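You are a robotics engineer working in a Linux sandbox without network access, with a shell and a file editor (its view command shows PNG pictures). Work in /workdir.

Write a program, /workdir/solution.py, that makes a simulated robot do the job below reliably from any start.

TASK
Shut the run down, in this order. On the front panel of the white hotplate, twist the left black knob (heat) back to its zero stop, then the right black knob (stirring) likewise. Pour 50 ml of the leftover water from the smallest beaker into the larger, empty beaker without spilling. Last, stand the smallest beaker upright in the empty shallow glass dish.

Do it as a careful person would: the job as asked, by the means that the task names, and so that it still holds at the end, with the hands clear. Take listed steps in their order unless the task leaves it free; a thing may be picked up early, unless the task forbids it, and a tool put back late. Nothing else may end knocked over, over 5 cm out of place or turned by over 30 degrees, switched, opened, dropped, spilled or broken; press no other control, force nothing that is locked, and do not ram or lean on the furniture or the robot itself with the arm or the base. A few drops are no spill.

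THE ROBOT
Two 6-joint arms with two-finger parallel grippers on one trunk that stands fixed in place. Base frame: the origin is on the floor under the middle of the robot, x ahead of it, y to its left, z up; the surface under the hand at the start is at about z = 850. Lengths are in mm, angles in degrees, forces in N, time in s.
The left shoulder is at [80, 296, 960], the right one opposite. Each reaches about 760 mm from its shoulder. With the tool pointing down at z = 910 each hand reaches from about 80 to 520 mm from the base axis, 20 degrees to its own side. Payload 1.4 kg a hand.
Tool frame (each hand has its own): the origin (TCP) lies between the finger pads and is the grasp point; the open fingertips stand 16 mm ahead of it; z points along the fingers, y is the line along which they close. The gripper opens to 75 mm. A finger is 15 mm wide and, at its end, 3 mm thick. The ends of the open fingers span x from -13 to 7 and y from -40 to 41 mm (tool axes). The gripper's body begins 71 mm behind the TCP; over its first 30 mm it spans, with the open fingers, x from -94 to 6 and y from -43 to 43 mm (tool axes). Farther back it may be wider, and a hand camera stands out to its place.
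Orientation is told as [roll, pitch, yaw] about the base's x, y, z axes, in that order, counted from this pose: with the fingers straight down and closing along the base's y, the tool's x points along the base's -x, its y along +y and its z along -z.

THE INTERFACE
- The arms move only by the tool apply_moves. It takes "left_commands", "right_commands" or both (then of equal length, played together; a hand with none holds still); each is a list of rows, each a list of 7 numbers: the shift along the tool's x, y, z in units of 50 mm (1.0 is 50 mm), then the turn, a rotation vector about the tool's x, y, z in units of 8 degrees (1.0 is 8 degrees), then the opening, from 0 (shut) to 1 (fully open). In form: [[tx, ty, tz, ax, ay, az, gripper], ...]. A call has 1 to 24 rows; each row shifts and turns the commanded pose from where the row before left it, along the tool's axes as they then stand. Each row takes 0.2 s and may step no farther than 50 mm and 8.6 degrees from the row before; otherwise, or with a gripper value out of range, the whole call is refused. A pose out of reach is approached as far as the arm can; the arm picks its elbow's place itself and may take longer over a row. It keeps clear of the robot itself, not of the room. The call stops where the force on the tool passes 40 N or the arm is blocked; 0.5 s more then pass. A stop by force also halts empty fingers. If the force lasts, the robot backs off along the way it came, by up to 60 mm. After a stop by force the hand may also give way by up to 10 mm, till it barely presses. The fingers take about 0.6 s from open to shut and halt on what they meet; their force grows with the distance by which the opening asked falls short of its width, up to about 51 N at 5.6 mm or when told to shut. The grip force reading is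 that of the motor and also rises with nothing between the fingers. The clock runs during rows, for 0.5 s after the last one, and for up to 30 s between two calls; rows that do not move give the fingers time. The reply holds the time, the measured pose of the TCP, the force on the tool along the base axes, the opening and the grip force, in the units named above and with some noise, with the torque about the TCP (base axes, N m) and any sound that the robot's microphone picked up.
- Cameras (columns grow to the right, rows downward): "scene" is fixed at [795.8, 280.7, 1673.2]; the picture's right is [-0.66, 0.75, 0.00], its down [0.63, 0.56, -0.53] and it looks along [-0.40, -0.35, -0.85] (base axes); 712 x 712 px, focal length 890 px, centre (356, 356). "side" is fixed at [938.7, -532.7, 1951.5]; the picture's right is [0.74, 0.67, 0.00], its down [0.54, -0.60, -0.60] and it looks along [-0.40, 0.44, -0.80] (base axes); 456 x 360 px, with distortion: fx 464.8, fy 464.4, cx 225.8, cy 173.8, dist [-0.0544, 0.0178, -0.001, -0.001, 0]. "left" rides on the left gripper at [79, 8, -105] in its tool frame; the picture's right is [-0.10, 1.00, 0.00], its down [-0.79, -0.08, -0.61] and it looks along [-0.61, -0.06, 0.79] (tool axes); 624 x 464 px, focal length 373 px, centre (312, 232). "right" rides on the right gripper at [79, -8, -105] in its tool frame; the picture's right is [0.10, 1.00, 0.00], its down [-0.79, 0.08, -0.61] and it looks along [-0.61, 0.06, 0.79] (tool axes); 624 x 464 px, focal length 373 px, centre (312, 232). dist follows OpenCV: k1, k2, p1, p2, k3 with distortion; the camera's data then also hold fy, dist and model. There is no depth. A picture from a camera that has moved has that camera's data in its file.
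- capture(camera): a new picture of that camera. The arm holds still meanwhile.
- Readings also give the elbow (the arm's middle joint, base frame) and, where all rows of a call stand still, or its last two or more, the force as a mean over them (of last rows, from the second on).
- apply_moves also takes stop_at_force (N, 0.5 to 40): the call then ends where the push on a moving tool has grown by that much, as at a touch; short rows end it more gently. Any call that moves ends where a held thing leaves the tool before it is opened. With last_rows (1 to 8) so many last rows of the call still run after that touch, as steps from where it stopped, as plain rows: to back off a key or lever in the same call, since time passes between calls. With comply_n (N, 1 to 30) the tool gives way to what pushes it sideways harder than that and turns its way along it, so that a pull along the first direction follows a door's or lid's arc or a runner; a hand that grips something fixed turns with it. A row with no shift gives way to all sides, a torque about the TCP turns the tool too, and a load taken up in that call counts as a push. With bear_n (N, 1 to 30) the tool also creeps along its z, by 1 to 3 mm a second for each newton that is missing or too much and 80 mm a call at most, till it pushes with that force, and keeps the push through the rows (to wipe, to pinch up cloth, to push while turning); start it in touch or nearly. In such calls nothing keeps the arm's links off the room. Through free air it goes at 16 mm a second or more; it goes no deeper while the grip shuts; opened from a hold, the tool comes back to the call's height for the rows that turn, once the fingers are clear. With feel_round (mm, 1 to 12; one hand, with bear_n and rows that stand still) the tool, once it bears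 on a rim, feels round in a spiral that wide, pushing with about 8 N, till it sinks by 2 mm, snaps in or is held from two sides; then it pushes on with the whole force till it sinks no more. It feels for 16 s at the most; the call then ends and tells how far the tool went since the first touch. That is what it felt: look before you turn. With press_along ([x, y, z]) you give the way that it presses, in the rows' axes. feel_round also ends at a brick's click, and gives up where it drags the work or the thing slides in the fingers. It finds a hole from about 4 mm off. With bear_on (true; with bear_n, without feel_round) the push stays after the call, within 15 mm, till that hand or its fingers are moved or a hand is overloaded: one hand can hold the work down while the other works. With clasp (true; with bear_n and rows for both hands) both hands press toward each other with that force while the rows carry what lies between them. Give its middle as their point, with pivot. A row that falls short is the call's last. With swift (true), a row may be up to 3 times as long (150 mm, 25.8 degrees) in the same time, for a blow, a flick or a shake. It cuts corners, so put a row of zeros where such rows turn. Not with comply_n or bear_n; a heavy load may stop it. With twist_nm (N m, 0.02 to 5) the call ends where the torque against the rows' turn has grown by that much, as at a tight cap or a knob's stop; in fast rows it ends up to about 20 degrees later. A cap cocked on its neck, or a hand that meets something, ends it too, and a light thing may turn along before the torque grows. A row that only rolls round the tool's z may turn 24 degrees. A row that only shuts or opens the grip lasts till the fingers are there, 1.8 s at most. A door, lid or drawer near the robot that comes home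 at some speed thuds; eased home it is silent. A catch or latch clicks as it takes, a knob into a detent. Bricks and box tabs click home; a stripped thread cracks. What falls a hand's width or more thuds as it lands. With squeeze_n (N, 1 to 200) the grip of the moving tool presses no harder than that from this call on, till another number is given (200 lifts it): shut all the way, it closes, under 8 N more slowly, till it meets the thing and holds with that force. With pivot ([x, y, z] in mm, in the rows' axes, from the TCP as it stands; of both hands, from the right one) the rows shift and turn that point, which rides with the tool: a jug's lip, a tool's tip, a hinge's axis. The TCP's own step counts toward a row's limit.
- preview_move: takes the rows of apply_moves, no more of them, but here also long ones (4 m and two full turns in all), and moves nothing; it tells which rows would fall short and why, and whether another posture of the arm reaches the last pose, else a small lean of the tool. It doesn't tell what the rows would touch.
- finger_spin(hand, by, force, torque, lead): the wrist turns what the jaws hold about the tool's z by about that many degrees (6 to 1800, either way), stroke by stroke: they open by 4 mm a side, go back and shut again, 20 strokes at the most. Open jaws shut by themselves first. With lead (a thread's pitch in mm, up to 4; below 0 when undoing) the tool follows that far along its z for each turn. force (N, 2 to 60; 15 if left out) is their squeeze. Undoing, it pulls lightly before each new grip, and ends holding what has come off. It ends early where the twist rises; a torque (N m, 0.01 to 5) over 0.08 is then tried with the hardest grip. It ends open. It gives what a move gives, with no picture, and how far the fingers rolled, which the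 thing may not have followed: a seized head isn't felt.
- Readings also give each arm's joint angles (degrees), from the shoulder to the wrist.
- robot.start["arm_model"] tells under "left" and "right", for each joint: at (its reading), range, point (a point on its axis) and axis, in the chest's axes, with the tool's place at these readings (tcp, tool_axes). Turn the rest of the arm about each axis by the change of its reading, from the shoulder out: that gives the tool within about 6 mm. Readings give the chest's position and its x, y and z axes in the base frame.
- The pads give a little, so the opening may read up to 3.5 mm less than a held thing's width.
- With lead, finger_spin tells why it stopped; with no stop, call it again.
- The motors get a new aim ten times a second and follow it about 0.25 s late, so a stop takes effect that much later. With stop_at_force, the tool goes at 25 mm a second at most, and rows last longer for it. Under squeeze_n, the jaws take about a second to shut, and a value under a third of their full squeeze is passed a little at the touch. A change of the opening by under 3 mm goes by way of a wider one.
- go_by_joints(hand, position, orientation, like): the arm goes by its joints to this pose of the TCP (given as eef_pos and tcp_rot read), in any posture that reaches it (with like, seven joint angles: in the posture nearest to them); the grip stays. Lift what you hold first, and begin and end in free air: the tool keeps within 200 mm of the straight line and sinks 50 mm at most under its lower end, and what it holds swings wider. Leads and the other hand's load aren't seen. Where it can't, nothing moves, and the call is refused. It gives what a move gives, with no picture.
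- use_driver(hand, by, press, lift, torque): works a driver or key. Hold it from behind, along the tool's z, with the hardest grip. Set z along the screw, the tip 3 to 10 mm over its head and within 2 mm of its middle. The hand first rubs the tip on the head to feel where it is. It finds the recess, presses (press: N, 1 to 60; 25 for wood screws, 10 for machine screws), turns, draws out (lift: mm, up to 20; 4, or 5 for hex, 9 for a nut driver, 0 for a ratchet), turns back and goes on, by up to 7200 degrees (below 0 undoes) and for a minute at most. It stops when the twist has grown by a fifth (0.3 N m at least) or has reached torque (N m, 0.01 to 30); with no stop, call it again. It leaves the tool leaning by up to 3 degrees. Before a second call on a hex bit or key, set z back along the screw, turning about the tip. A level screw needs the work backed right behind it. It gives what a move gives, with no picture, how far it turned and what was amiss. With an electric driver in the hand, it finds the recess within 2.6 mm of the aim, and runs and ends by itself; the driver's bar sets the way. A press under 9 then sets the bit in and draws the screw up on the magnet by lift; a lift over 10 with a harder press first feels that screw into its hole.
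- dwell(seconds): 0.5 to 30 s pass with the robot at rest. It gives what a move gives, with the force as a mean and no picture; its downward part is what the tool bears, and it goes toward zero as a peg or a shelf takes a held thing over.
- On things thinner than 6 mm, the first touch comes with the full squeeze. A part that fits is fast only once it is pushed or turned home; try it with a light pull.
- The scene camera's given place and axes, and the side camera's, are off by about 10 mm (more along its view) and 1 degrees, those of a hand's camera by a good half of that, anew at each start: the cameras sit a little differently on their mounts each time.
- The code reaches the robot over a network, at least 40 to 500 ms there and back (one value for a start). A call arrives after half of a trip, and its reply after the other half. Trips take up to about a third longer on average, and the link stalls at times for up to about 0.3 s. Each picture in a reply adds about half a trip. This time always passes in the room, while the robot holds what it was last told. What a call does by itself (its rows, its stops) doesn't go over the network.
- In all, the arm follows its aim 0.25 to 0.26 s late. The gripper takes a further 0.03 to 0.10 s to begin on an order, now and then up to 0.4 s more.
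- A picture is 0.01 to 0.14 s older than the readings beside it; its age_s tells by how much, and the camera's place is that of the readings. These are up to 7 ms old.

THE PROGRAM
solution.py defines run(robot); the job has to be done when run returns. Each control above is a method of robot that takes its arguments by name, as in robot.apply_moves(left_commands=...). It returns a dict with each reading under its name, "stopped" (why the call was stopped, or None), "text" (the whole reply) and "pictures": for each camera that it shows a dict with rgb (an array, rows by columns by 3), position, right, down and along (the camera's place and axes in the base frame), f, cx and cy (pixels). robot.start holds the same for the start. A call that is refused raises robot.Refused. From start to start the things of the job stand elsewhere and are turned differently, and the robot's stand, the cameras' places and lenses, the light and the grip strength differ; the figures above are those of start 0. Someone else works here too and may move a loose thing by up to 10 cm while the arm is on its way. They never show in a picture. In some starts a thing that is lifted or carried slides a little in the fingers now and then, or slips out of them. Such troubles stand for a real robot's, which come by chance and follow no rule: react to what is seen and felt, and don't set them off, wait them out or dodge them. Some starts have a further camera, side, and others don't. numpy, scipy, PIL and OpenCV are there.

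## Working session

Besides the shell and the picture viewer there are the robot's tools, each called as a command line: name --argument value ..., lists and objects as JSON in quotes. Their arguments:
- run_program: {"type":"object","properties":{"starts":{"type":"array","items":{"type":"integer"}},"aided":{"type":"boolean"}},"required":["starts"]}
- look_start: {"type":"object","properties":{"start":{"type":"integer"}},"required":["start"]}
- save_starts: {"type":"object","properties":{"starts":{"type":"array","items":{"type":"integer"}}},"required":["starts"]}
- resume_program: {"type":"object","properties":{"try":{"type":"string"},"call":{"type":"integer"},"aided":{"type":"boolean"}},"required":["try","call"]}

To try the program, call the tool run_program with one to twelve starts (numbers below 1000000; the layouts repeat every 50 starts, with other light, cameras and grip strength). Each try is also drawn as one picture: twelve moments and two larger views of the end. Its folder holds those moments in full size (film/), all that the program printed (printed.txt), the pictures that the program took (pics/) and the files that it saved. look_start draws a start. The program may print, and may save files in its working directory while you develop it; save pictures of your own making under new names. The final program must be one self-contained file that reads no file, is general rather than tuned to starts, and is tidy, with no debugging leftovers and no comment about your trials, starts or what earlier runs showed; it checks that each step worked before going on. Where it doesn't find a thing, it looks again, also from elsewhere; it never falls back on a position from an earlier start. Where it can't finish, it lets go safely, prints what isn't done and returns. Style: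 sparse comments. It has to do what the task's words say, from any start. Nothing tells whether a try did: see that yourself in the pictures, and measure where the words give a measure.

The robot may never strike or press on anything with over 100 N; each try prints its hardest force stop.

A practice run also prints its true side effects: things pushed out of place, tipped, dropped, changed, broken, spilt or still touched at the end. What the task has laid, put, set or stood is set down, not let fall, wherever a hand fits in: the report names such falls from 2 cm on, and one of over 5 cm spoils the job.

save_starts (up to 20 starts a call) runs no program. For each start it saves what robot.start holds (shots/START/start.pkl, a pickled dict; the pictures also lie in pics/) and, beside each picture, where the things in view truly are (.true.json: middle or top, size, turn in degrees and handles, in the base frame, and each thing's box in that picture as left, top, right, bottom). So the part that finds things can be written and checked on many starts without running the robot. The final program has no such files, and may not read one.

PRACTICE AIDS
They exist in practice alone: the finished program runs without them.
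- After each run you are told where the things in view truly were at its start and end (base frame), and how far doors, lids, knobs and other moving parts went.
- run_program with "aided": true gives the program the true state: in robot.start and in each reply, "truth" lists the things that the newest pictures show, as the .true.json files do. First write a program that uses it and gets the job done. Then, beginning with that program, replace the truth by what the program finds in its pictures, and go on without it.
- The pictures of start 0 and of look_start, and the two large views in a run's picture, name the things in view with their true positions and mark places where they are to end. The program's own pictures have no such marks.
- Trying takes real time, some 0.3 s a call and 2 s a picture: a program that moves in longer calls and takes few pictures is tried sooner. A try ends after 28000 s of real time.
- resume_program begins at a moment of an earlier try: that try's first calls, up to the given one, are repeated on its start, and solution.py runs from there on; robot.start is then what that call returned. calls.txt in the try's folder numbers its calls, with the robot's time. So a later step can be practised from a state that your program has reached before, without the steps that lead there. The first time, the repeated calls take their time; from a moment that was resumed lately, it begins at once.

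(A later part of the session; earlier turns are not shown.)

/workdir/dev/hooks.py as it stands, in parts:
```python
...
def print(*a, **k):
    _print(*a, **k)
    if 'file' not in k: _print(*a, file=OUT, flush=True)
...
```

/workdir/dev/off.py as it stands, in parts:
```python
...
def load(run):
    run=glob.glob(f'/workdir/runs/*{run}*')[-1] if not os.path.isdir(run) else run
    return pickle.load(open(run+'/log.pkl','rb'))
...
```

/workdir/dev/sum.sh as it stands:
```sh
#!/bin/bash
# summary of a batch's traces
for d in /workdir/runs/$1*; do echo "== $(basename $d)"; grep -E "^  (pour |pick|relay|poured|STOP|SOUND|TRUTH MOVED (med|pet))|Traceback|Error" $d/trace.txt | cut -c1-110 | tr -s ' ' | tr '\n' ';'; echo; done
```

run_program --starts '[206,238,70,251,252,253,254,256,257,258,259,260]' --aided true

```text
start 206: the program ran to its end; ended at 282 s after 164 calls; force stops 0; side effects: none; picture: runs/027_start206/film.png
truly, at the start (base frame, mm): heat knob middle [714.0, 188.0, 922.0], turned to 90.0 degrees (shut 0.0, open 280.0); stirring speed knob middle [714.0, 142.0, 922.0], turned to 90.0 degrees (shut 0.0, open 280.0); small beaker middle [530.0, -64.0, 886.0], turned -139.0 degrees; medium beaker middle [594.0, -173.0, 898.0], turned 58.0 degrees; petri dish middle [459.0, 72.0, 857.0], turned 62.0 degrees; red crocodile clip middle [671.0, -471.0, 855.0], turned 0.0 degrees; purge tube connector middle [782.0, 165.0, 1019.0], turned -90.0 degrees; hotplate stirrer middle [808.0, 165.0, 1051.0], turned -90.0 degrees
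truly, at the end (base frame, mm): heat knob middle [714.0, 188.0, 922.0], turned to 0.0 degrees (shut 0.0, open 280.0); stirring speed knob middle [714.0, 142.0, 922.0], turned to -0.0 degrees (shut 0.0, open 280.0); small beaker middle [457.0, 70.0, 890.0], turned -122.0 degrees; medium beaker middle [594.0, -173.0, 898.0], turned 58.0 degrees; petri dish middle [459.0, 72.0, 857.0], turned 62.0 degrees; red crocodile clip middle [671.0, -471.0, 855.0], turned 0.0 degrees
truly, parts that move: heat knob turns from 0 (shut) to 280 (open) degrees: 90 at the start, -0 to 90 on the way, 0 at the end; stirring speed knob turns from 0 (shut) to 280 (open) degrees: 90 at the start, -0 to 90 on the way, -0 at the end; boss head clamp slides from -40 (shut) to 60 (open) mm: -20 at the start, -20 to -20 on the way, -20 at the end; clamp thumb screw turns from 0 (shut) to 180 (open) degrees: 0 at the start, 0 to 0 on the way, 0 at the end
Done, with about 50 ml poured.

start 238: the program ran to its end; ended at 247 s after 149 calls; force stops 0; side effects: none; picture: runs/027_start238/film.png
truly, at the start (base frame, mm): heat knob middle [664.0, 188.0, 922.0], turned to 90.0 degrees (shut 0.0, open 280.0); stirring speed knob middle [664.0, 142.0, 922.0], turned to 90.0 degrees (shut 0.0, open 280.0); small beaker middle [503.0, -15.0, 886.0], turned 163.0 degrees; medium beaker middle [585.0, -168.0, 898.0], turned 34.0 degrees; petri dish middle [417.0, 132.0, 857.0], turned -20.0 degrees; red crocodile clip middle [621.0, -471.0, 855.0], turned 0.0 degrees; purge tube connector middle [732.0, 165.0, 1019.0], turned -90.0 degrees; hotplate stirrer middle [758.0, 165.0, 1051.0], turned -90.0 degrees; paper strip middle [798.0, -318.0, 850.0], its own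 corners [[768.0, -46.0, 850.0], [769.0, -590.0, 850.0], [827.0, -590.0, 850.0], [826.0, -46.0, 850.0]], 100% lying open; purge tube middle [765.0, 212.0, 1036.0]; cell stand middle [800.0, 168.0, 953.0], turned -90.0 degrees; vent tube middle [802.0, 248.0, 1028.0]; glass cell middle [811.0, 158.0, 988.0], turned -90.0 degrees; cell cap middle [798.0, 165.0, 1024.0], turned -90.0 degrees
truly, at the end (base frame, mm): heat knob middle [664.0, 188.0, 922.0], turned to 0.0 degrees (shut 0.0, open 280.0); stirring speed knob middle [664.0, 142.0, 922.0], turned to -0.0 degrees (shut 0.0, open 280.0); small beaker middle [414.0, 128.0, 890.0], turned -179.0 degrees; medium beaker middle [585.0, -168.0, 898.0], turned 34.0 degrees; petri dish middle [417.0, 132.0, 857.0], turned -20.0 degrees; red crocodile clip middle [621.0, -471.0, 855.0], turned 0.0 degrees; purge tube connector middle [732.0, 165.0, 1019.0], turned -90.0 degrees; purge tube middle [765.0, 212.0, 1036.0]
truly, parts that move: heat knob turns from 0 (shut) to 280 (open) degrees: 90 at the start, -0 to 90 on the way, 0 at the end; stirring speed knob turns from 0 (shut) to 280 (open) degrees: 90 at the start, -0 to 90 on the way, -0 at the end; boss head clamp slides from -40 (shut) to 60 (open) mm: -20 at the start, -20 to -20 on the way, -20 at the end; clamp thumb screw turns from 0 (shut) to 180 (open) degrees: 0 at the start, 0 to 0 on the way, 0 at the end
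Done, with about 51 ml poured.

start 70: the program ran to its end; ended at 301 s after 185 calls; force stops 0; side effects: none; picture: runs/027_start70/film.png
truly, at the start (base frame, mm): heat knob middle [714.0, 188.0, 922.0], turned to 90.0 degrees (shut 0.0, open 280.0); stirring speed knob middle [714.0, 142.0, 922.0], turned to 90.0 degrees (shut 0.0, open 280.0); small beaker middle [617.0, 112.0, 886.0], turned 24.0 degrees; medium beaker middle [599.0, -110.0, 898.0], turned -52.0 degrees; petri dish middle [473.0, 210.0, 857.0], turned -132.0 degrees; purge tube connector middle [782.0, 165.0, 1019.0], turned -90.0 degrees; hotplate stirrer middle [808.0, 165.0, 1051.0], turned -90.0 degrees
truly, at the end (base frame, mm): heat knob middle [714.0, 188.0, 922.0], turned to 0.0 degrees (shut 0.0, open 280.0); stirring speed knob middle [714.0, 142.0, 922.0], turned to -0.0 degrees (shut 0.0, open 280.0); small beaker middle [469.0, 207.0, 890.0], turned 39.0 degrees; medium beaker middle [599.0, -110.0, 898.0], turned -52.0 degrees; petri dish middle [473.0, 210.0, 857.0], turned -132.0 degrees; red crocodile clip middle [671.0, -471.0, 855.0], turned 0.0 degrees
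truly, parts that move: heat knob turns from 0 (shut) to 280 (open) degrees: 90 at the start, -0 to 90 on the way, 0 at the end; stirring speed knob turns from 0 (shut) to 280 (open) degrees: 90 at the start, -0 to 90 on the way, -0 at the end; boss head clamp slides from -40 (shut) to 60 (open) mm: -20 at the start, -20 to -20 on the way, -20 at the end; clamp thumb screw turns from 0 (shut) to 180 (open) degrees: 0 at the start, 0 to 0 on the way, 0 at the end
Done, with about 49 ml poured.

start 251: the program ran to its end; ended at 240 s after 152 calls; force stops 0; side effects: none; picture: runs/027_start251/film.png
truly, at the start (base frame, mm): heat knob middle [714.0, 138.0, 922.0], turned to 90.0 degrees (shut 0.0, open 280.0); stirring speed knob middle [714.0, 92.0, 922.0], turned to 90.0 degrees (shut 0.0, open 280.0); small beaker middle [572.0, -84.0, 886.0], turned 124.0 degrees; medium beaker middle [612.0, -279.0, 898.0], turned 41.0 degrees; petri dish middle [467.0, 102.0, 857.0], turned 118.0 degrees; red crocodile clip middle [671.0, -521.0, 855.0], turned 0.0 degrees
truly, at the end (base frame, mm): heat knob middle [714.0, 138.0, 922.0], turned to 0.1 degrees (shut 0.0, open 280.0); stirring speed knob middle [714.0, 92.0, 922.0], turned to 0.0 degrees (shut 0.0, open 280.0); small beaker middle [464.0, 100.0, 890.0], turned 146.0 degrees; medium beaker middle [612.0, -279.0, 898.0], turned 41.0 degrees; petri dish middle [467.0, 102.0, 857.0], turned 118.0 degrees
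truly, parts that move: heat knob turns from 0 (shut) to 280 (open) degrees: 90 at the start, -0 to 90 on the way, 0.1 at the end; stirring speed knob turns from 0 (shut) to 280 (open) degrees: 90 at the start, -0 to 90 on the way, 0 at the end; boss head clamp slides from -40 (shut) to 60 (open) mm: -20 at the start, -20 to -20 on the way, -20 at the end; clamp thumb screw turns from 0 (shut) to 180 (open) degrees: 0 at the start, 0 to 0 on the way, 0 at the end
Done, with about 48 ml poured.

start 252: the program ran to its end; ended at 351 s after 190 calls; force stops 0; side effects: none; picture: runs/027_start252/film.png
truly, at the start (base frame, mm): heat knob middle [614.0, 188.0, 922.0], turned to 90.0 degrees (shut 0.0, open 280.0); stirring speed knob middle [614.0, 142.0, 922.0], turned to 90.0 degrees (shut 0.0, open 280.0); small beaker middle [445.0, -19.0, 886.0], turned 65.0 degrees; medium beaker middle [494.0, -251.0, 898.0], turned -166.0 degrees; petri dish middle [464.0, 204.0, 857.0], turned 38.0 degrees; purge tube connector middle [682.0, 165.0, 1019.0], turned -90.0 degrees; hotplate stirrer middle [708.0, 165.0, 1051.0], turned -90.0 degrees; purge tube middle [715.0, 212.0, 1036.0]; cell stand middle [750.0, 168.0, 953.0], turned -90.0 degrees; glass cell middle [761.0, 158.0, 988.0], turned -90.0 degrees; cell cap middle [748.0, 165.0, 1024.0], turned -90.0 degrees; rinse beaker middle [802.0, 300.0, 895.0], turned -108.0 degrees; paper strip middle [748.0, -318.0, 850.0], its own corners [[718.0, -46.0, 850.0], [719.0, -590.0, 850.0], [777.0, -590.0, 850.0], [776.0, -46.0, 850.0]], 100% lying open
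truly, at the end (base frame, mm): heat knob middle [614.0, 188.0, 922.0], turned to 0.0 degrees (shut 0.0, open 280.0); stirring speed knob middle [614.0, 142.0, 922.0], turned to -0.0 degrees (shut 0.0, open 280.0); small beaker middle [465.0, 208.0, 890.0], turned 89.0 degrees; medium beaker middle [494.0, -251.0, 898.0], turned -166.0 degrees; petri dish middle [466.0, 206.0, 857.0], turned 38.0 degrees; purge tube connector middle [681.0, 165.0, 1019.0], turned -90.0 degrees; purge tube middle [715.0, 212.0, 1036.0]; vent tube connector middle [748.0, 202.0, 1004.0], turned -90.0 degrees; cell cap middle [748.0, 165.0, 1024.0], turned -90.0 degrees; hotplate stirrer middle [708.0, 165.0, 1051.0], turned -90.0 degrees; vent tube middle [752.0, 248.0, 1028.0]; glass cell middle [761.0, 158.0, 988.0], turned -90.0 degrees; cell stand middle [750.0, 168.0, 953.0], turned -90.0 degrees
truly, parts that move: heat knob turns from 0 (shut) to 280 (open) degrees: 90 at the start, -0 to 90 on the way, 0 at the end; stirring speed knob turns from 0 (shut) to 280 (open) degrees: 90 at the start, -0 to 90 on the way, -0 at the end; boss head clamp slides from -40 (shut) to 60 (open) mm: -20 at the start, -20 to -20 on the way, -20 at the end; clamp thumb screw turns from 0 (shut) to 180 (open) degrees: 0 at the start, 0 to 0 on the way, 0 at the end
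Starting the step over: the beaker has slid in the fingers.
Starting the step over: the beaker has slid in the fingers.
Done, with about 50 ml poured.

start 253: the program ran to its end; ended at 228 s after 145 calls; force stops 0; side effects: none; picture: runs/027_start253/film.png
truly, at the start (base frame, mm): heat knob middle [614.0, 188.0, 922.0], turned to 90.0 degrees (shut 0.0, open 280.0); stirring speed knob middle [614.0, 142.0, 922.0], turned to 90.0 degrees (shut 0.0, open 280.0); small beaker middle [406.0, -36.0, 886.0], turned -168.0 degrees; medium beaker middle [455.0, -207.0, 898.0], turned -131.0 degrees; petri dish middle [418.0, 245.0, 857.0], turned -23.0 degrees; red crocodile clip middle [571.0, -471.0, 855.0], turned 0.0 degrees; purge tube connector middle [682.0, 165.0, 1019.0], turned -90.0 degrees; hotplate stirrer middle [708.0, 165.0, 1051.0], turned -90.0 degrees; purge tube middle [715.0, 212.0, 1036.0]; cell stand middle [750.0, 168.0, 953.0], turned -90.0 degrees; glass cell middle [761.0, 158.0, 988.0], turned -90.0 degrees; cell cap middle [748.0, 165.0, 1024.0], turned -90.0 degrees; rinse beaker middle [802.0, 300.0, 895.0], turned -108.0 degrees; paper strip middle [748.0, -318.0, 850.0], its own corners [[718.0, -46.0, 850.0], [719.0, -590.0, 850.0], [777.0, -590.0, 850.0], [776.0, -46.0, 850.0]], 100% lying open
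truly, at the end (base frame, mm): heat knob middle [614.0, 188.0, 922.0], turned to 0.0 degrees (shut 0.0, open 280.0); stirring speed knob middle [614.0, 142.0, 922.0], turned to -0.0 degrees (shut 0.0, open 280.0); small beaker middle [418.0, 241.0, 890.0], turned -129.0 degrees; medium beaker middle [455.0, -207.0, 898.0], turned -131.0 degrees; petri dish middle [419.0, 245.0, 857.0], turned -24.0 degrees; red crocodile clip middle [571.0, -471.0, 855.0], turned 0.0 degrees; purge tube connector middle [682.0, 165.0, 1019.0], turned -90.0 degrees; purge tube middle [715.0, 212.0, 1036.0]; vent tube connector middle [748.0, 202.0, 1004.0], turned -90.0 degrees; cell cap middle [748.0, 165.0, 1024.0], turned -90.0 degrees; hotplate stirrer middle [708.0, 165.0, 1051.0], turned -90.0 degrees; vent tube middle [752.0, 248.0, 1028.0]; glass cell middle [761.0, 158.0, 988.0], turned -90.0 degrees
truly, parts that move: heat knob turns from 0 (shut) to 280 (open) degrees: 90 at the start, -0 to 90.1 on the way, 0 at the end; stirring speed knob turns from 0 (shut) to 280 (open) degrees: 90 at the start, -0 to 90 on the way, -0 at the end; boss head clamp slides from -40 (shut) to 60 (open) mm: -20 at the start, -20 to -20 on the way, -20 at the end; clamp thumb screw turns from 0 (shut) to 180 (open) degrees: 0 at the start, 0 to 0 on the way, 0 at the end
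Done, with about 51 ml poured.

start 254: the program ran to its end; ended at 285 s after 148 calls; force stops 0; side effects: none; picture: runs/027_start254/film.png
truly, at the start (base frame, mm): heat knob middle [614.0, 238.0, 922.0], turned to 90.0 degrees (shut 0.0, open 280.0); stirring speed knob middle [614.0, 192.0, 922.0], turned to 90.0 degrees (shut 0.0, open 280.0); small beaker middle [515.0, 14.0, 886.0], turned 37.0 degrees; medium beaker middle [501.0, -197.0, 898.0], turned -64.0 degrees; petri dish middle [384.0, 56.0, 857.0], turned 149.0 degrees; red crocodile clip middle [571.0, -421.0, 855.0], turned 0.0 degrees; purge tube connector middle [682.0, 215.0, 1019.0], turned -90.0 degrees; hotplate stirrer middle [708.0, 215.0, 1051.0], turned -90.0 degrees; paper strip middle [748.0, -268.0, 850.0], its own corners [[718.0, 4.0, 850.0], [719.0, -540.0, 850.0], [777.0, -540.0, 850.0], [776.0, 4.0, 850.0]], 100% lying open; purge tube middle [715.0, 262.0, 1036.0]; cell stand middle [750.0, 218.0, 953.0], turned -90.0 degrees; glass cell middle [761.0, 208.0, 988.0], turned -90.0 degrees; vent tube middle [752.0, 298.0, 1028.0]; cell cap middle [748.0, 215.0, 1024.0], turned -90.0 degrees; red lead middle [645.0, -612.0, 852.0]; rinse beaker middle [802.0, 350.0, 895.0], turned -108.0 degrees
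truly, at the end (base frame, mm): heat knob middle [614.0, 238.0, 922.0], turned to 0.0 degrees (shut 0.0, open 280.0); stirring speed knob middle [614.0, 192.0, 922.0], turned to -0.0 degrees (shut 0.0, open 280.0); small beaker middle [384.0, 53.0, 890.0], turned 50.0 degrees; medium beaker middle [501.0, -197.0, 898.0], turned -64.0 degrees; petri dish middle [384.0, 56.0, 857.0], turned 149.0 degrees; red crocodile clip middle [571.0, -421.0, 855.0], turned 0.0 degrees; purge tube connector middle [682.0, 215.0, 1019.0], turned -90.0 degrees; purge tube middle [715.0, 262.0, 1036.0]; cell cap middle [748.0, 215.0, 1024.0], turned -90.0 degrees; hotplate stirrer middle [708.0, 215.0, 1051.0], turned -90.0 degrees; vent tube connector middle [748.0, 252.0, 1004.0], turned -90.0 degrees; glass cell middle [761.0, 208.0, 988.0], turned -90.0 degrees; vent tube middle [752.0, 298.0, 1028.0]; cell stand middle [750.0, 218.0, 953.0], turned -90.0 degrees
truly, parts that move: heat knob turns from 0 (shut) to 280 (open) degrees: 90 at the start, -0 to 90.1 on the way, 0 at the end; stirring speed knob turns from 0 (shut) to 280 (open) degrees: 90 at the start, -0 to 90 on the way, -0 at the end; boss head clamp slides from -40 (shut) to 60 (open) mm: -20 at the start, -20 to -20 on the way, -20 at the end; clamp thumb screw turns from 0 (shut) to 180 (open) degrees: 0 at the start, 0 to 0 on the way, 0 at the end
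Done, with about 52 ml poured.

start 256: the program ran to its end; ended at 289 s after 162 calls; force stops 0; side effects: none; picture: runs/027_start256/film.png
truly, at the start (base frame, mm): heat knob middle [714.0, 188.0, 922.0], turned to 90.0 degrees (shut 0.0, open 280.0); stirring speed knob middle [714.0, 142.0, 922.0], turned to 90.0 degrees (shut 0.0, open 280.0); small beaker middle [530.0, -64.0, 886.0], turned -139.0 degrees; medium beaker middle [594.0, -173.0, 898.0], turned 58.0 degrees; petri dish middle [459.0, 72.0, 857.0], turned 62.0 degrees; red crocodile clip middle [671.0, -471.0, 855.0], turned 0.0 degrees; purge tube connector middle [782.0, 165.0, 1019.0], turned -90.0 degrees; hotplate stirrer middle [808.0, 165.0, 1051.0], turned -90.0 degrees
truly, at the end (base frame, mm): heat knob middle [714.0, 188.0, 922.0], turned to 0.0 degrees (shut 0.0, open 280.0); stirring speed knob middle [714.0, 142.0, 922.0], turned to -0.0 degrees (shut 0.0, open 280.0); small beaker middle [458.0, 68.0, 890.0], turned -122.0 degrees; medium beaker middle [594.0, -173.0, 898.0], turned 58.0 degrees; petri dish middle [459.0, 72.0, 857.0], turned 62.0 degrees; red crocodile clip middle [671.0, -471.0, 855.0], turned 0.0 degrees
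truly, parts that move: heat knob turns from 0 (shut) to 280 (open) degrees: 90 at the start, -0 to 90 on the way, 0 at the end; stirring speed knob turns from 0 (shut) to 280 (open) degrees: 90 at the start, -0 to 90 on the way, -0 at the end; boss head clamp slides from -40 (shut) to 60 (open) mm: -20 at the start, -20 to -20 on the way, -20 at the end; clamp thumb screw turns from 0 (shut) to 180 (open) degrees: 0 at the start, 0 to 0 on the way, 0 at the end
Done, with about 48 ml poured.

start 257: the program ran to its end; ended at 247 s after 144 calls; force stops 0; side effects: none; picture: runs/027_start257/film.png
truly, at the start (base frame, mm): heat knob middle [664.0, 188.0, 922.0], turned to 90.0 degrees (shut 0.0, open 280.0); stirring speed knob middle [664.0, 142.0, 922.0], turned to 90.0 degrees (shut 0.0, open 280.0); small beaker middle [480.0, -76.0, 886.0], turned 96.0 degrees; medium beaker middle [512.0, -248.0, 898.0], turned 108.0 degrees; petri dish middle [535.0, 172.0, 857.0], turned 27.0 degrees; red crocodile clip middle [621.0, -471.0, 855.0], turned 0.0 degrees; purge tube connector middle [732.0, 165.0, 1019.0], turned -90.0 degrees; hotplate stirrer middle [758.0, 165.0, 1051.0], turned -90.0 degrees; purge tube middle [765.0, 212.0, 1036.0]; cell stand middle [800.0, 168.0, 953.0], turned -90.0 degrees; vent tube connector middle [798.0, 202.0, 1004.0], turned -90.0 degrees; vent tube middle [802.0, 248.0, 1028.0]; glass cell middle [811.0, 158.0, 988.0], turned -90.0 degrees; cell cap middle [798.0, 165.0, 1024.0], turned -90.0 degrees
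truly, at the end (base frame, mm): heat knob middle [664.0, 188.0, 922.0], turned to 0.0 degrees (shut 0.0, open 280.0); stirring speed knob middle [664.0, 142.0, 922.0], turned to -0.0 degrees (shut 0.0, open 280.0); small beaker middle [531.0, 171.0, 890.0], turned 113.0 degrees; medium beaker middle [512.0, -248.0, 898.0], turned 108.0 degrees; petri dish middle [532.0, 172.0, 857.0], turned 28.0 degrees; red crocodile clip middle [621.0, -471.0, 855.0], turned 0.0 degrees; purge tube connector middle [732.0, 165.0, 1019.0], turned -90.0 degrees
truly, parts that move: heat knob turns from 0 (shut) to 280 (open) degrees: 90 at the start, -0 to 90 on the way, 0 at the end; stirring speed knob turns from 0 (shut) to 280 (open) degrees: 90 at the start, -0 to 90 on the way, -0 at the end; boss head clamp slides from -40 (shut) to 60 (open) mm: -20 at the start, -20 to -20 on the way, -20 at the end; clamp thumb screw turns from 0 (shut) to 180 (open) degrees: 0 at the start, 0 to 0 on the way, 0 at the end
Done, with about 51 ml poured.

start 258: the program ran to its end; ended at 462 s after 232 calls; force stops 0; side effects: none; picture: runs/027_start258/film.png
truly, at the start (base frame, mm): heat knob middle [714.0, 238.0, 922.0], turned to 90.0 degrees (shut 0.0, open 280.0); stirring speed knob middle [714.0, 192.0, 922.0], turned to 90.0 degrees (shut 0.0, open 280.0); small beaker middle [659.0, 74.0, 886.0], turned 132.0 degrees; medium beaker middle [613.0, -181.0, 898.0], turned 125.0 degrees; petri dish middle [579.0, 282.0, 857.0], turned 53.0 degrees; red crocodile clip middle [671.0, -421.0, 855.0], turned 0.0 degrees; purge tube connector middle [782.0, 215.0, 1019.0], turned -90.0 degrees; hotplate stirrer middle [808.0, 215.0, 1051.0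], turned -90.0 degrees; purge tube middle [815.0, 262.0, 1036.0]
truly, at the end (base frame, mm): heat knob middle [714.0, 238.0, 922.0], turned to 0.0 degrees (shut 0.0, open 280.0); stirring speed knob middle [714.0, 192.0, 922.0], turned to 0.0 degrees (shut 0.0, open 280.0); small beaker middle [581.0, 281.0, 890.0], turned 165.0 degrees; medium beaker middle [613.0, -181.0, 898.0], turned 125.0 degrees; petri dish middle [579.0, 282.0, 857.0], turned 53.0 degrees; red crocodile clip middle [671.0, -421.0, 855.0], turned 0.0 degrees
truly, parts that move: heat knob turns from 0 (shut) to 280 (open) degrees: 90 at the start, -0 to 90 on the way, 0 at the end; stirring speed knob turns from 0 (shut) to 280 (open) degrees: 90 at the start, -0 to 90 on the way, 0 at the end; boss head clamp slides from -40 (shut) to 60 (open) mm: -20 at the start, -20 to -20 on the way, -20 at the end; clamp thumb screw turns from 0 (shut) to 180 (open) degrees: 0 at the start, 0 to 0 on the way, 0 at the end
Starting the step over: the beaker has slid in the fingers.
Starting the step over: the beaker has slid in the fingers.
Done, with about 50 ml poured.

start 259: the program ran to its end; ended at 357 s after 211 calls; force stops 0; side effects: none; picture: runs/027_start259/film.png
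truly, at the start (base frame, mm): heat knob middle [714.0, 188.0, 922.0], turned to 90.0 degrees (shut 0.0, open 280.0); stirring speed knob middle [714.0, 142.0, 922.0], turned to 90.0 degrees (shut 0.0, open 280.0); small beaker middle [525.0, -80.0, 886.0], turned 12.0 degrees; medium beaker middle [513.0, -177.0, 898.0], turned -78.0 degrees; petri dish middle [601.0, 151.0, 857.0], turned -36.0 degrees; red crocodile clip middle [671.0, -471.0, 855.0], turned 0.0 degrees; purge tube connector middle [782.0, 165.0, 1019.0], turned -90.0 degrees; hotplate stirrer middle [808.0, 165.0, 1051.0], turned -90.0 degrees
truly, at the end (base frame, mm): heat knob middle [714.0, 189.0, 922.0], turned to 0.0 degrees (shut 0.0, open 280.0); stirring speed knob middle [714.0, 143.0, 922.0], turned to -0.0 degrees (shut 0.0, open 280.0); small beaker middle [598.0, 154.0, 890.0], turned 105.0 degrees; medium beaker middle [513.0, -177.0, 898.0], turned -78.0 degrees; petri dish middle [601.0, 151.0, 857.0], turned -36.0 degrees; red crocodile clip middle [671.0, -471.0, 855.0], turned 0.0 degrees
truly, parts that move: heat knob turns from 0 (shut) to 280 (open) degrees: 90 at the start, -0 to 90 on the way, 0 at the end; stirring speed knob turns from 0 (shut) to 280 (open) degrees: 90 at the start, -0 to 90 on the way, -0 at the end; boss head clamp slides from -40 (shut) to 60 (open) mm: -20 at the start, -20 to -20 on the way, -20 at the end; clamp thumb screw turns from 0 (shut) to 180 (open) degrees: 0 at the start, 0 to 0 on the way, 0 at the end
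Done, with about 49 ml poured.

start 260: the program ran to its end; ended at 255 s after 142 calls; force stops 0; side effects: none; picture: runs/027_start260/film.png
truly, at the start (base frame, mm): heat knob middle [614.0, 188.0, 922.0], turned to 90.0 degrees (shut 0.0, open 280.0); stirring speed knob middle [614.0, 142.0, 922.0], turned to 90.0 degrees (shut 0.0, open 280.0); small beaker middle [466.0, -24.0, 886.0], turned -156.0 degrees; medium beaker middle [450.0, -207.0, 898.0], turned 125.0 degrees; petri dish middle [524.0, 192.0, 857.0], turned -97.0 degrees; purge tube connector middle [682.0, 165.0, 1019.0], turned -90.0 degrees; hotplate stirrer middle [708.0, 165.0, 1051.0], turned -90.0 degrees; purge tube middle [715.0, 212.0, 1036.0]; cell stand middle [750.0, 168.0, 953.0], turned -90.0 degrees; vent tube middle [752.0, 248.0, 1028.0]; glass cell middle [761.0, 158.0, 988.0], turned -90.0 degrees; cell cap middle [748.0, 165.0, 1024.0], turned -90.0 degrees; rinse beaker middle [802.0, 300.0, 895.0], turned -108.0 degrees; paper strip middle [748.0, -318.0, 850.0], its own corners [[718.0, -46.0, 850.0], [719.0, -590.0, 850.0], [777.0, -590.0, 850.0], [776.0, -46.0, 850.0]], 100% lying open
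truly, at the end (base frame, mm): heat knob middle [614.0, 188.0, 922.0], turned to 0.0 degrees (shut 0.0, open 280.0); stirring speed knob middle [614.0, 142.0, 922.0], turned to -0.0 degrees (shut 0.0, open 280.0); small beaker middle [522.0, 192.0, 890.0], turned -144.0 degrees; medium beaker middle [450.0, -207.0, 898.0], turned 125.0 degrees; petri dish middle [525.0, 191.0, 857.0], turned -99.0 degrees; purge tube connector middle [682.0, 165.0, 1019.0], turned -90.0 degrees; purge tube middle [715.0, 212.0, 1036.0]; hotplate stirrer middle [708.0, 165.0, 1051.0], turned -90.0 degrees; vent tube connector middle [748.0, 202.0, 1004.0], turned -90.0 degrees; cell cap middle [748.0, 165.0, 1024.0], turned -90.0 degrees; vent tube middle [752.0, 248.0, 1028.0]
truly, parts that move: heat knob turns from 0 (shut) to 280 (open) degrees: 90 at the start, -0 to 90 on the way, 0 at the end; stirring speed knob turns from 0 (shut) to 280 (open) degrees: 90 at the start, -0 to 90 on the way, -0 at the end; boss head clamp slides from -40 (shut) to 60 (open) mm: -20 at the start, -20 to -20 on the way, -20 at the end; clamp thumb screw turns from 0 (shut) to 180 (open) degrees: 0 at the start, 0 to 0 on the way, 0 at the end
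Done, with about 49 ml poured.
```

```bash
cd /workdir && dev/sum.sh 027; for s in 252 258; do echo "--- $s"; grep -nE "hold|refit|level|poured|Starting|pick|relay|closed|taker|down" runs/027_start$s/trace.txt | cut -c1-200; done
```

```text
== 027_start206
 pick 134.15 right Hold(41.0,0,[ 6. 0. -40.]) 26.88; pour right 53.29 45; poured 28.82 0.60; poured 50.30 0.76;
== 027_start238
 pick 135.15 right Hold(41.0,0,[ 6. 0. -40.]) 33.08; pour right 44.19 45; poured 27.69 0.24; poured 50.58 0.71;
== 027_start251
 pick 134.15 right Hold(41.0,0,[ 6. 0. -40.]) 23.84; pour right 42.51 45; poured 28.28 0.36; poured 48.40 -0.40;
== 027_start252
 pick 134.28 right Hold(41.0,0,[ 6. 0. -40.]) 36.17; pour right 26.25 45; relay 71.00 [ 415. -150.] 22.93; pick 134.12 right Hold(41.0,0,[ 6. 0. -40.]) 23.03; relay 71.91 [ 415. -150.] 22.93; pick 134.01 right Hold(41.0,0,[ 6. 0. -40.]) 22.94; pour right 26.25 45; poured 32.92 2.69; poured 49.64 2.23;
== 027_start253
 pick 116.95 right Hold(36.0,0,[ 6. 0. -40.]) 36.70; pour right 22.96 45; poured 27.98 0.00; poured 50.60 0.16;
== 027_start254
 pick 136.15 right Hold(41.0,0,[ 6. 0. -40.]) 34.35; pour right 32.79 45; poured 26.41 -0.48; poured 52.33 1.08;
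== 027_start256
 pick 134.15 right Hold(41.0,0,[ 6. 0. -40.]) 26.88; pour right 53.36 45; poured 31.64 1.60; poured 47.76 0.22;
== 027_start257
 pick 122.24 right Hold(36.0,0,[ 6. 0. -40.]) 27.22; pour right 26.37 45; poured 30.14 1.45; poured 51.16 2.38; TRUTH MOVED petri dish [537.0, 174.0, 857.0] [532.0, 172.0, 857.0] call 140;
== 027_start258
 pick 61.62 left Hold(41.0,0,[ 6. 0. -40.]) -20.95; relay 65.77 [615. 50.] -24.26; pick 102.33 right Hold(36.0,0,[ 6. 0. -40.]) 32.10; relay 67.43 [615. 50.] 32.23; pick 102.33 right Hold(36.0,0,[ 6. 0. -40.]) 32.36; pour right 52.31 45; poured 27.40 0.12; poured 49.76 0.12; relay 58.81 [ 490. -150.] 19.22; pick 108.00 left Hold(41.0,0,[ 6. 0. -40.]) -45.75;
== 027_start259
 pick 92.84 right Hold(41.0,0,[ 6. 0. -40.]) -40.32; pour right 34.48 45; poured 33.73 3.31; poured 49.12 2.85; relay 62.29 [515. -25.] 31.16; pick 108.00 left Hold(41.0,0,[ 6. 0. -40.]) -35.34;
== 027_start260
 pick 118.95 right Hold(32.0,0,[ 6. 0. -47.]) 33.73; pour right 23.43 45; poured 27.69 0.24; poured 49.49 -0.06;
== 027_start70
 pick 110.19 right Hold(32.0,0,[ 6. 0. -47.]) 36.59; pour right 59.48 45; poured 25.58 -0.83; poured 49.41 -0.83;
--- 252
129:  taker 49.75 right Hold(41.0,0,[  6.   0. -40.])
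130:  pick 134.28 right Hold(41.0,0,[  6.   0. -40.]) 36.17
158:  closed 51.70
161:  hold Hold(40.9,0,[  4.5   0.  -41.5]) 0.40 centre [444.7 -22.4 924.4] tilt 0.70 err [-2.3 -1.4 -0.6] true tilt 0
169:  refit Hold(40.9,0,[  5.   -0.5 -43. ]) 0.15 Hold(46.9,0,[  4.5  -0.4 -62.5]) 0.51
170:  hold Hold(46.9,0,[  4.5  -0.4 -62.5]) 0.15 centre [ 400.5 -159.8  937.6] tilt 6.64 err [-1.5 -1.8 -0.4] true tilt 7
171:Starting the step over: the beaker has slid in the fingers.
172:  taker 49.75 right Hold(41.0,0,[  6.   0. -40.])
173:  relay 71.00 [ 415. -150.] 22.93
179:  hold Hold(46.9,0,[  4.    0.1 -62.5]) 0.50 centre [ 415.9 -151.3  927.1] tilt 0.40 err [-2.1 -1.3 -0.9] true tilt 1
188:  down [-1.4  0.6 -0.9] [ 0.8 -0.2  1.7]
196:  taker 49.75 right Hold(41.0,0,[  6.   0. -40.])
197:  pick 134.12 right Hold(41.0,0,[  6.   0. -40.]) 23.03
226:  closed 51.70
229:  refit Hold(40.6,0,[  4.5  -1.  -39.7]) 0.11 Hold(42.6,4,[  6.   -0.6 -54.7]) 0.48
230:  hold Hold(42.6,4,[  6.   -0.6 -54.7]) 0.11 centre [ 420.1 -150.2  912.5] tilt 4.21 err [-1.9 -2.2  0.5] true tilt 6
231:Starting the step over: the beaker has slid in the fingers.
232:  taker 49.75 right Hold(41.0,0,[  6.   0. -40.])
233:  relay 71.91 [ 415. -150.] 22.93
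239:  hold Hold(42.6,4,[  5.5  -1.1 -54.7]) 0.51 centre [ 416.1 -150.1  926.9] tilt 0.42 err [-1.9 -2.1  0.9] true tilt 3
248:  down [1.8 0.3 0.9] [-0.7  1.9  2.7]
256:  taker 49.75 right Hold(41.0,0,[  6.   0. -40.])
257:  pick 134.01 right Hold(41.0,0,[  6.   0. -40.]) 22.94
286:  closed 51.70
289:  hold Hold(40.9,0,[  7.1   1.  -41.3]) 0.46 centre [ 420.9 -145.7  926.1] tilt 0.17 err [-1.1 -0.7  0.1] true tilt 0
302:  hold Hold(40.9,0,[  8.1   0.  -41. ]) 0.49 centre [ 402.1 -367.2 1006. ] tilt 0.12 err [ 0.1 -0.2  0. ] true tilt 0
309:  hold Hold(40.9,0,[  8.1   0.  -41. ]) 0.53 centre [ 462.1 -336.2  983.1] tilt 0.34 err [ 0.1 -0.2  0.1] true tilt 0
311:  level [(67.2, 0.82), (61.0, 0.27), (85.5, -0.13), (99.8, -0.27)]
315:  hold Hold(40.9,0,[  5.1  -0.5 -39.5]) 0.50 centre [ 473.  -297.4  999.8] tilt 37.64 err [-2.  -0.4  0.8] true tilt 37
320:  hold Hold(40.9,0,[  6.1   0.5 -41. ]) 0.50 centre [ 474.8 -299.4  983.7] tilt 62.23 err [-1.2 -0.4 -1.3] true tilt 62
325:  hold Hold(40.9,0,[  7.1   0.  -41.3]) 0.54 centre [ 463.9 -336.7  970.4] tilt 0.32 err [-0.1 -0.7  0.4] true tilt 0
327:  level [(34.3, 0.81), (41.1, 0.29), (45.6, 0.28)]
328:  poured 32.92 2.69
332:  hold Hold(40.9,0,[  4.1  -0.5 -41.3]) 0.51 centre [ 472.1 -300.7 1000.4] tilt 37.60 err [-2.9 -1.7  0.4] true tilt 37
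337:  hold Hold(40.9,0,[  6.6   0.  -41.3]) 0.53 centre [ 478.3 -297.5  982.4] tilt 71.87 err [-0.7 -1.5 -1.6] true tilt 72
342:  hold Hold(40.9,0,[  7.1  -0.5 -41.3]) 0.47 centre [ 463.3 -335.   972.2] tilt 0.39 err [-0.7 -1.   0.2] true tilt 0
344:  level [(17.6, 0.68)]
345:  poured 49.64 2.23
363:  hold Hold(40.9,0,[  4.6   0.5 -41.6]) 0.33 centre [420.8 132.7 948.2] tilt 0.81 err [-3.2 -0.3 -0.8] true tilt 1
374:  hold Hold(40.9,0,[  3.6   0.  -41.9]) 0.28 centre [460.5 201.  925.2] tilt 0.27 err [-2.5 -2.  -0.8] true tilt 0
382:  down [ 0.4  1.4 -1. ] [6.6 6.8 1.7]
389:Done, with about 50 ml poured.
--- 258
143:  taker 46.75 right Hold(36.0,0,[  6.   0. -40.])
144:  pick 61.62 left Hold(41.0,0,[  6.   0. -40.]) -20.95
172:  closed 51.40
175:  hold Hold(40.6,0,[  2.4   0.  -40.4]) 0.62 centre [656.1  72.4 925.4] tilt 0.04 err [-3.9 -1.6 -0.6] true tilt 0
176:  taker 46.75 right Hold(36.0,0,[  6.   0. -40.])
177:  relay 65.77 [615.  50.] -24.26
183:  hold Hold(40.6,0,[  2.9   0.  -40.1]) 0.59 centre [614.5  50.5 920.7] tilt 0.64 err [-3.5 -2.5 -0.3] true tilt 1
191:  down [ 1.  -0.8  7. ] [ 5.1 -1.6  0.6]
193:  down [ 0.6 -1.9 -0.5] [-2.8  1.3  0. ]
201:  taker 46.75 right Hold(36.0,0,[  6.   0. -40.])
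202:  pick 102.33 right Hold(36.0,0,[  6.   0. -40.]) 32.10
236:  closed 52.30
239:  refit Hold(35.7,0,[  4.6   0.  -37. ]) 0.12 Hold(35.7,0,[  4.6   0.4 -55. ]) 0.51
240:  hold Hold(35.7,0,[  4.6   0.4 -55. ]) 0.12 centre [615.   51.6 903.1] tilt 0.69 err [-4.   0.6  0.1] true tilt 0
241:Starting the step over: the beaker has slid in the fingers.
242:  taker 46.75 right Hold(36.0,0,[  6.   0. -40.])
243:  relay 67.43 [615.  50.] 32.23
249:  hold Hold(35.7,0,[  5.1  -0.1 -55. ]) 0.47 centre [616.8  51.1 922.4] tilt 0.06 err [-3.2  1.1  0.4] true tilt 1
256:  down [0.2 1.3 7.7] [-0.3  0.1  1.3]
258:  down [2.4 0.1 5.9] [0.9 0.3 0.6]
260:  down [ 1.1  2.3 -0. ] [6.3 3.3 1.4]
268:  taker 46.75 right Hold(36.0,0,[  6.   0. -40.])
269:  pick 102.33 right Hold(36.0,0,[  6.   0. -40.]) 32.36
296:  closed 51.70
299:  hold Hold(36.1,0,[  6.6   1.  -39.7]) 0.51 centre [618.5  54.1 924.9] tilt 0.32 err [-4.5  1.1 -0.1] true tilt 0
319:  hold Hold(36.1,0,[  8.1   0.  -39.7]) 0.43 centre [ 574.2 -321.2 1010.8] tilt 0.64 err [-3.8  2.8 -0.2] true tilt 1
327:  hold Hold(36.1,0,[  7.1  -0.5 -39.7]) 0.45 centre [ 616.  -270.5  983.9] tilt 0.61 err [-3.   1.5 -0.1] true tilt 1
330:  level [(68.5, 0.47), (97.5, -0.13), (88.2, -0.27), (55.2, -0.56)]
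334:  hold Hold(36.1,0,[  6.1   0.5 -39.7]) 0.56 centre [ 609.2 -228.4  997.7] tilt 37.15 err [-4.8  2.6 -0.3] true tilt 37
340:  hold Hold(36.1,0,[  3.6   0.  -40.3]) 0.56 centre [ 612.1 -232.5  988.1] tilt 61.50 err [-6.9 -0.5  0.1] true tilt 61
345:  hold Hold(36.1,0,[  6.6   0.  -39.7]) 0.42 centre [ 620.5 -262.7  972.5] tilt 0.28 err [-4.5  1.3 -0.5] true tilt 0
348:  level [(41.1, 0.81), (28.8, -0.18)]
349:  poured 27.40 0.12
353:  hold Hold(36.1,0,[  7.1  -1.  -40.3]) 0.48 centre [ 614.5 -231.9 1000.6] tilt 37.35 err [-3.5  2.1 -0.4] true tilt 37
359:  hold Hold(36.1,0,[  6.1   0.  -39.7]) 0.54 centre [ 612.  -227.6  985.1] tilt 73.29 err [-4.   1.4 -0.9] true tilt 73
364:  hold Hold(36.1,0,[  6.1  -0.5 -39.4]) 0.41 centre [ 619.9 -264.9  975.1] tilt 0.60 err [-4.1  0.1  0.1] true tilt 1
367:  level [(18.7, 0.75), (13.0, 0.23)]
368:  poured 49.76 0.12
369:  taker 54.00 left Hold(41.0,0,[  6.   0. -40.])
370:  relay 58.81 [ 490. -150.] 19.22
380:  hold Hold(36.1,0,[  5.6   0.  -39.4]) 0.44 centre [ 491.8 -151.8  925.5] tilt 0.32 err [-4.2 -0.8  0.5] true tilt 0
389:  down [ 2.5 -0.   1.1] [-0.6  0.8  1.8]
397:  taker 54.00 left Hold(41.0,0,[  6.   0. -40.])
398:  pick 108.00 left Hold(41.0,0,[  6.   0. -40.]) -45.75
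431:  closed 52.30
434:  refit Hold(40.9,0,[  4.3  -0.5 -42.3]) 0.32 Hold(39.9,1,[  4.3  -0.6 -45.2]) 0.46
435:  hold Hold(39.9,1,[  4.3  -0.6 -45.2]) 0.32 centre [ 493.3 -155.5  923.4] tilt 1.68 err [-4.7 -3.5 -1.6] true tilt 1
436:Starting the step over: the beaker has slid in the fingers.
454:  hold Hold(39.9,1,[  4.3  -0.6 -45.2]) 0.40 centre [491.9 281.8 954.1] tilt 1.33 err [-4.1 -1.2 -0.9] true tilt 2
465:  hold Hold(39.9,1,[  3.8  -0.1 -45.2]) 0.35 centre [572.5 281.8 929.7] tilt 0.53 err [-4.5 -1.2 -1.3] true tilt 1
473:  down [ 1.1 -0.4 -0.6] [0.2 0.8 1.1]
480:Done, with about 50 ml poured.
```

```bash
cd /workdir && cat dev/large.py; ls dev; ls runs/027_start254 runs/027_start254/film; python - <<'E'
import json,glob
f=sorted(glob.glob('shots/*/pics/*.true.json'))
print(len(f)); 
d=json.load(open(f[0]))
for t in (d if isinstance(d,list) else d.get('things',d)):
    if 'beaker' in t['name'] or 'dish' in t['name']: print(t)
E
```

```text
import re,glob,sys,numpy as np
np.set_printoptions(precision=1,suppress=True,linewidth=200)
arr=lambda s:np.array(s.split(),float)
for f in sorted(sum([glob.glob(f'runs/{a}*/trace.txt') for a in sys.argv[1:]],[])):
    T=open(f).read().split('\n'); out=[]; on=False; H=[]; sv=None
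    for l in T:
        m=re.match(r'  survey larger.*err \[(.*)\]',l)
        if m and not on: sv=arr(m[1])
        if l.startswith('  pour '): on=True
        if on:
            m=re.match(r'  hold.*err \[(.*)\]',l)
            if m: H.append(arr(m[1])[:2])
            m=re.match(r'  track larger.* c (\S+) seen (\S+) err \[(.*)\]',l)
            if m: out.append((float(m[1]),float(m[2]),arr(m[3])))
            if 'poured' in l or 'Starting' in l: break
    if H and sv is not None:
        h=np.median(H,0); print(f[5:-10].ljust(13),'survey %.0f'%np.linalg.norm(sv-h),*['| %.2f %.2f e%2.0f'%(c,s,np.linalg.norm(e-h)) for c,s,e in out])
arm0.py
c.png
cal.pkl
crop.py
e2.py
e3.py
e4.py
ed.py
g1.py
g2.py
g3.py
g4.py
gn.py
gn2.py
h1.py
h10.py
h2.py
h3.py
h4.py
h5.py
h6.py
h7.py
h8.py
h9.py
hooks.py
kin.py
large.py
ml.py
ml2.py
mont.py
mont0.png
mont12.png
mont24.png
mont36.png
off.py
p1.py
p2.py
p3.py
p4.py
p5.py
plan.py
plan2.py
plan3.py
plan4.py
plan5.py
plan6.py
q1.py
s1.py
site.py
sl.py
sl2.py
sl3.py
sl4.py
sl5.py
sl6.py
sp.py
st.py
sum.sh
t1.py
t2.py
t3.py
t4.py
t5.py
t5b.py
t6.py
t7.py
t8.py
tab.py
v.png
vis0.py
x1.py
x2.py
x3.py
x4.py
x5.py
x6.py
x7.py
z.py
runs/027_start254:
calls.txt
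film
film.png
log.pkl
pics
printed.txt
solution.py
trace.txt

runs/027_start254/film:
00_0s.png
01_24s.png
02_52s.png
03_73s.png
04_90s.png
05_110s.png
06_136s.png
07_169s.png
08_193s.png
09_245s.png
10_261s.png
11_285s.png
160
{'name': 'small beaker', 'centre': [510.0, -155.0, 886.0], 'size': [56.0, 54.0, 71.0], 'yaw': -95.0, 'tilt': 0, 'foot_top_z': [850.0, 921.0]}
{'name': 'medium beaker', 'centre': [529.0, -276.0, 898.0], 'size': [74.0, 72.0, 96.0], 'yaw': 82.0, 'tilt': 0, 'foot_top_z': [850.0, 946.0]}
{'name': 'petri dish', 'centre': [511.0, -29.0, 857.0], 'size': [88.0, 88.0, 14.0], 'yaw': 8.0, 'tilt': 0, 'foot_top_z': [850.0, 864.0], 'box': [0, 335, 47, 410]}
```

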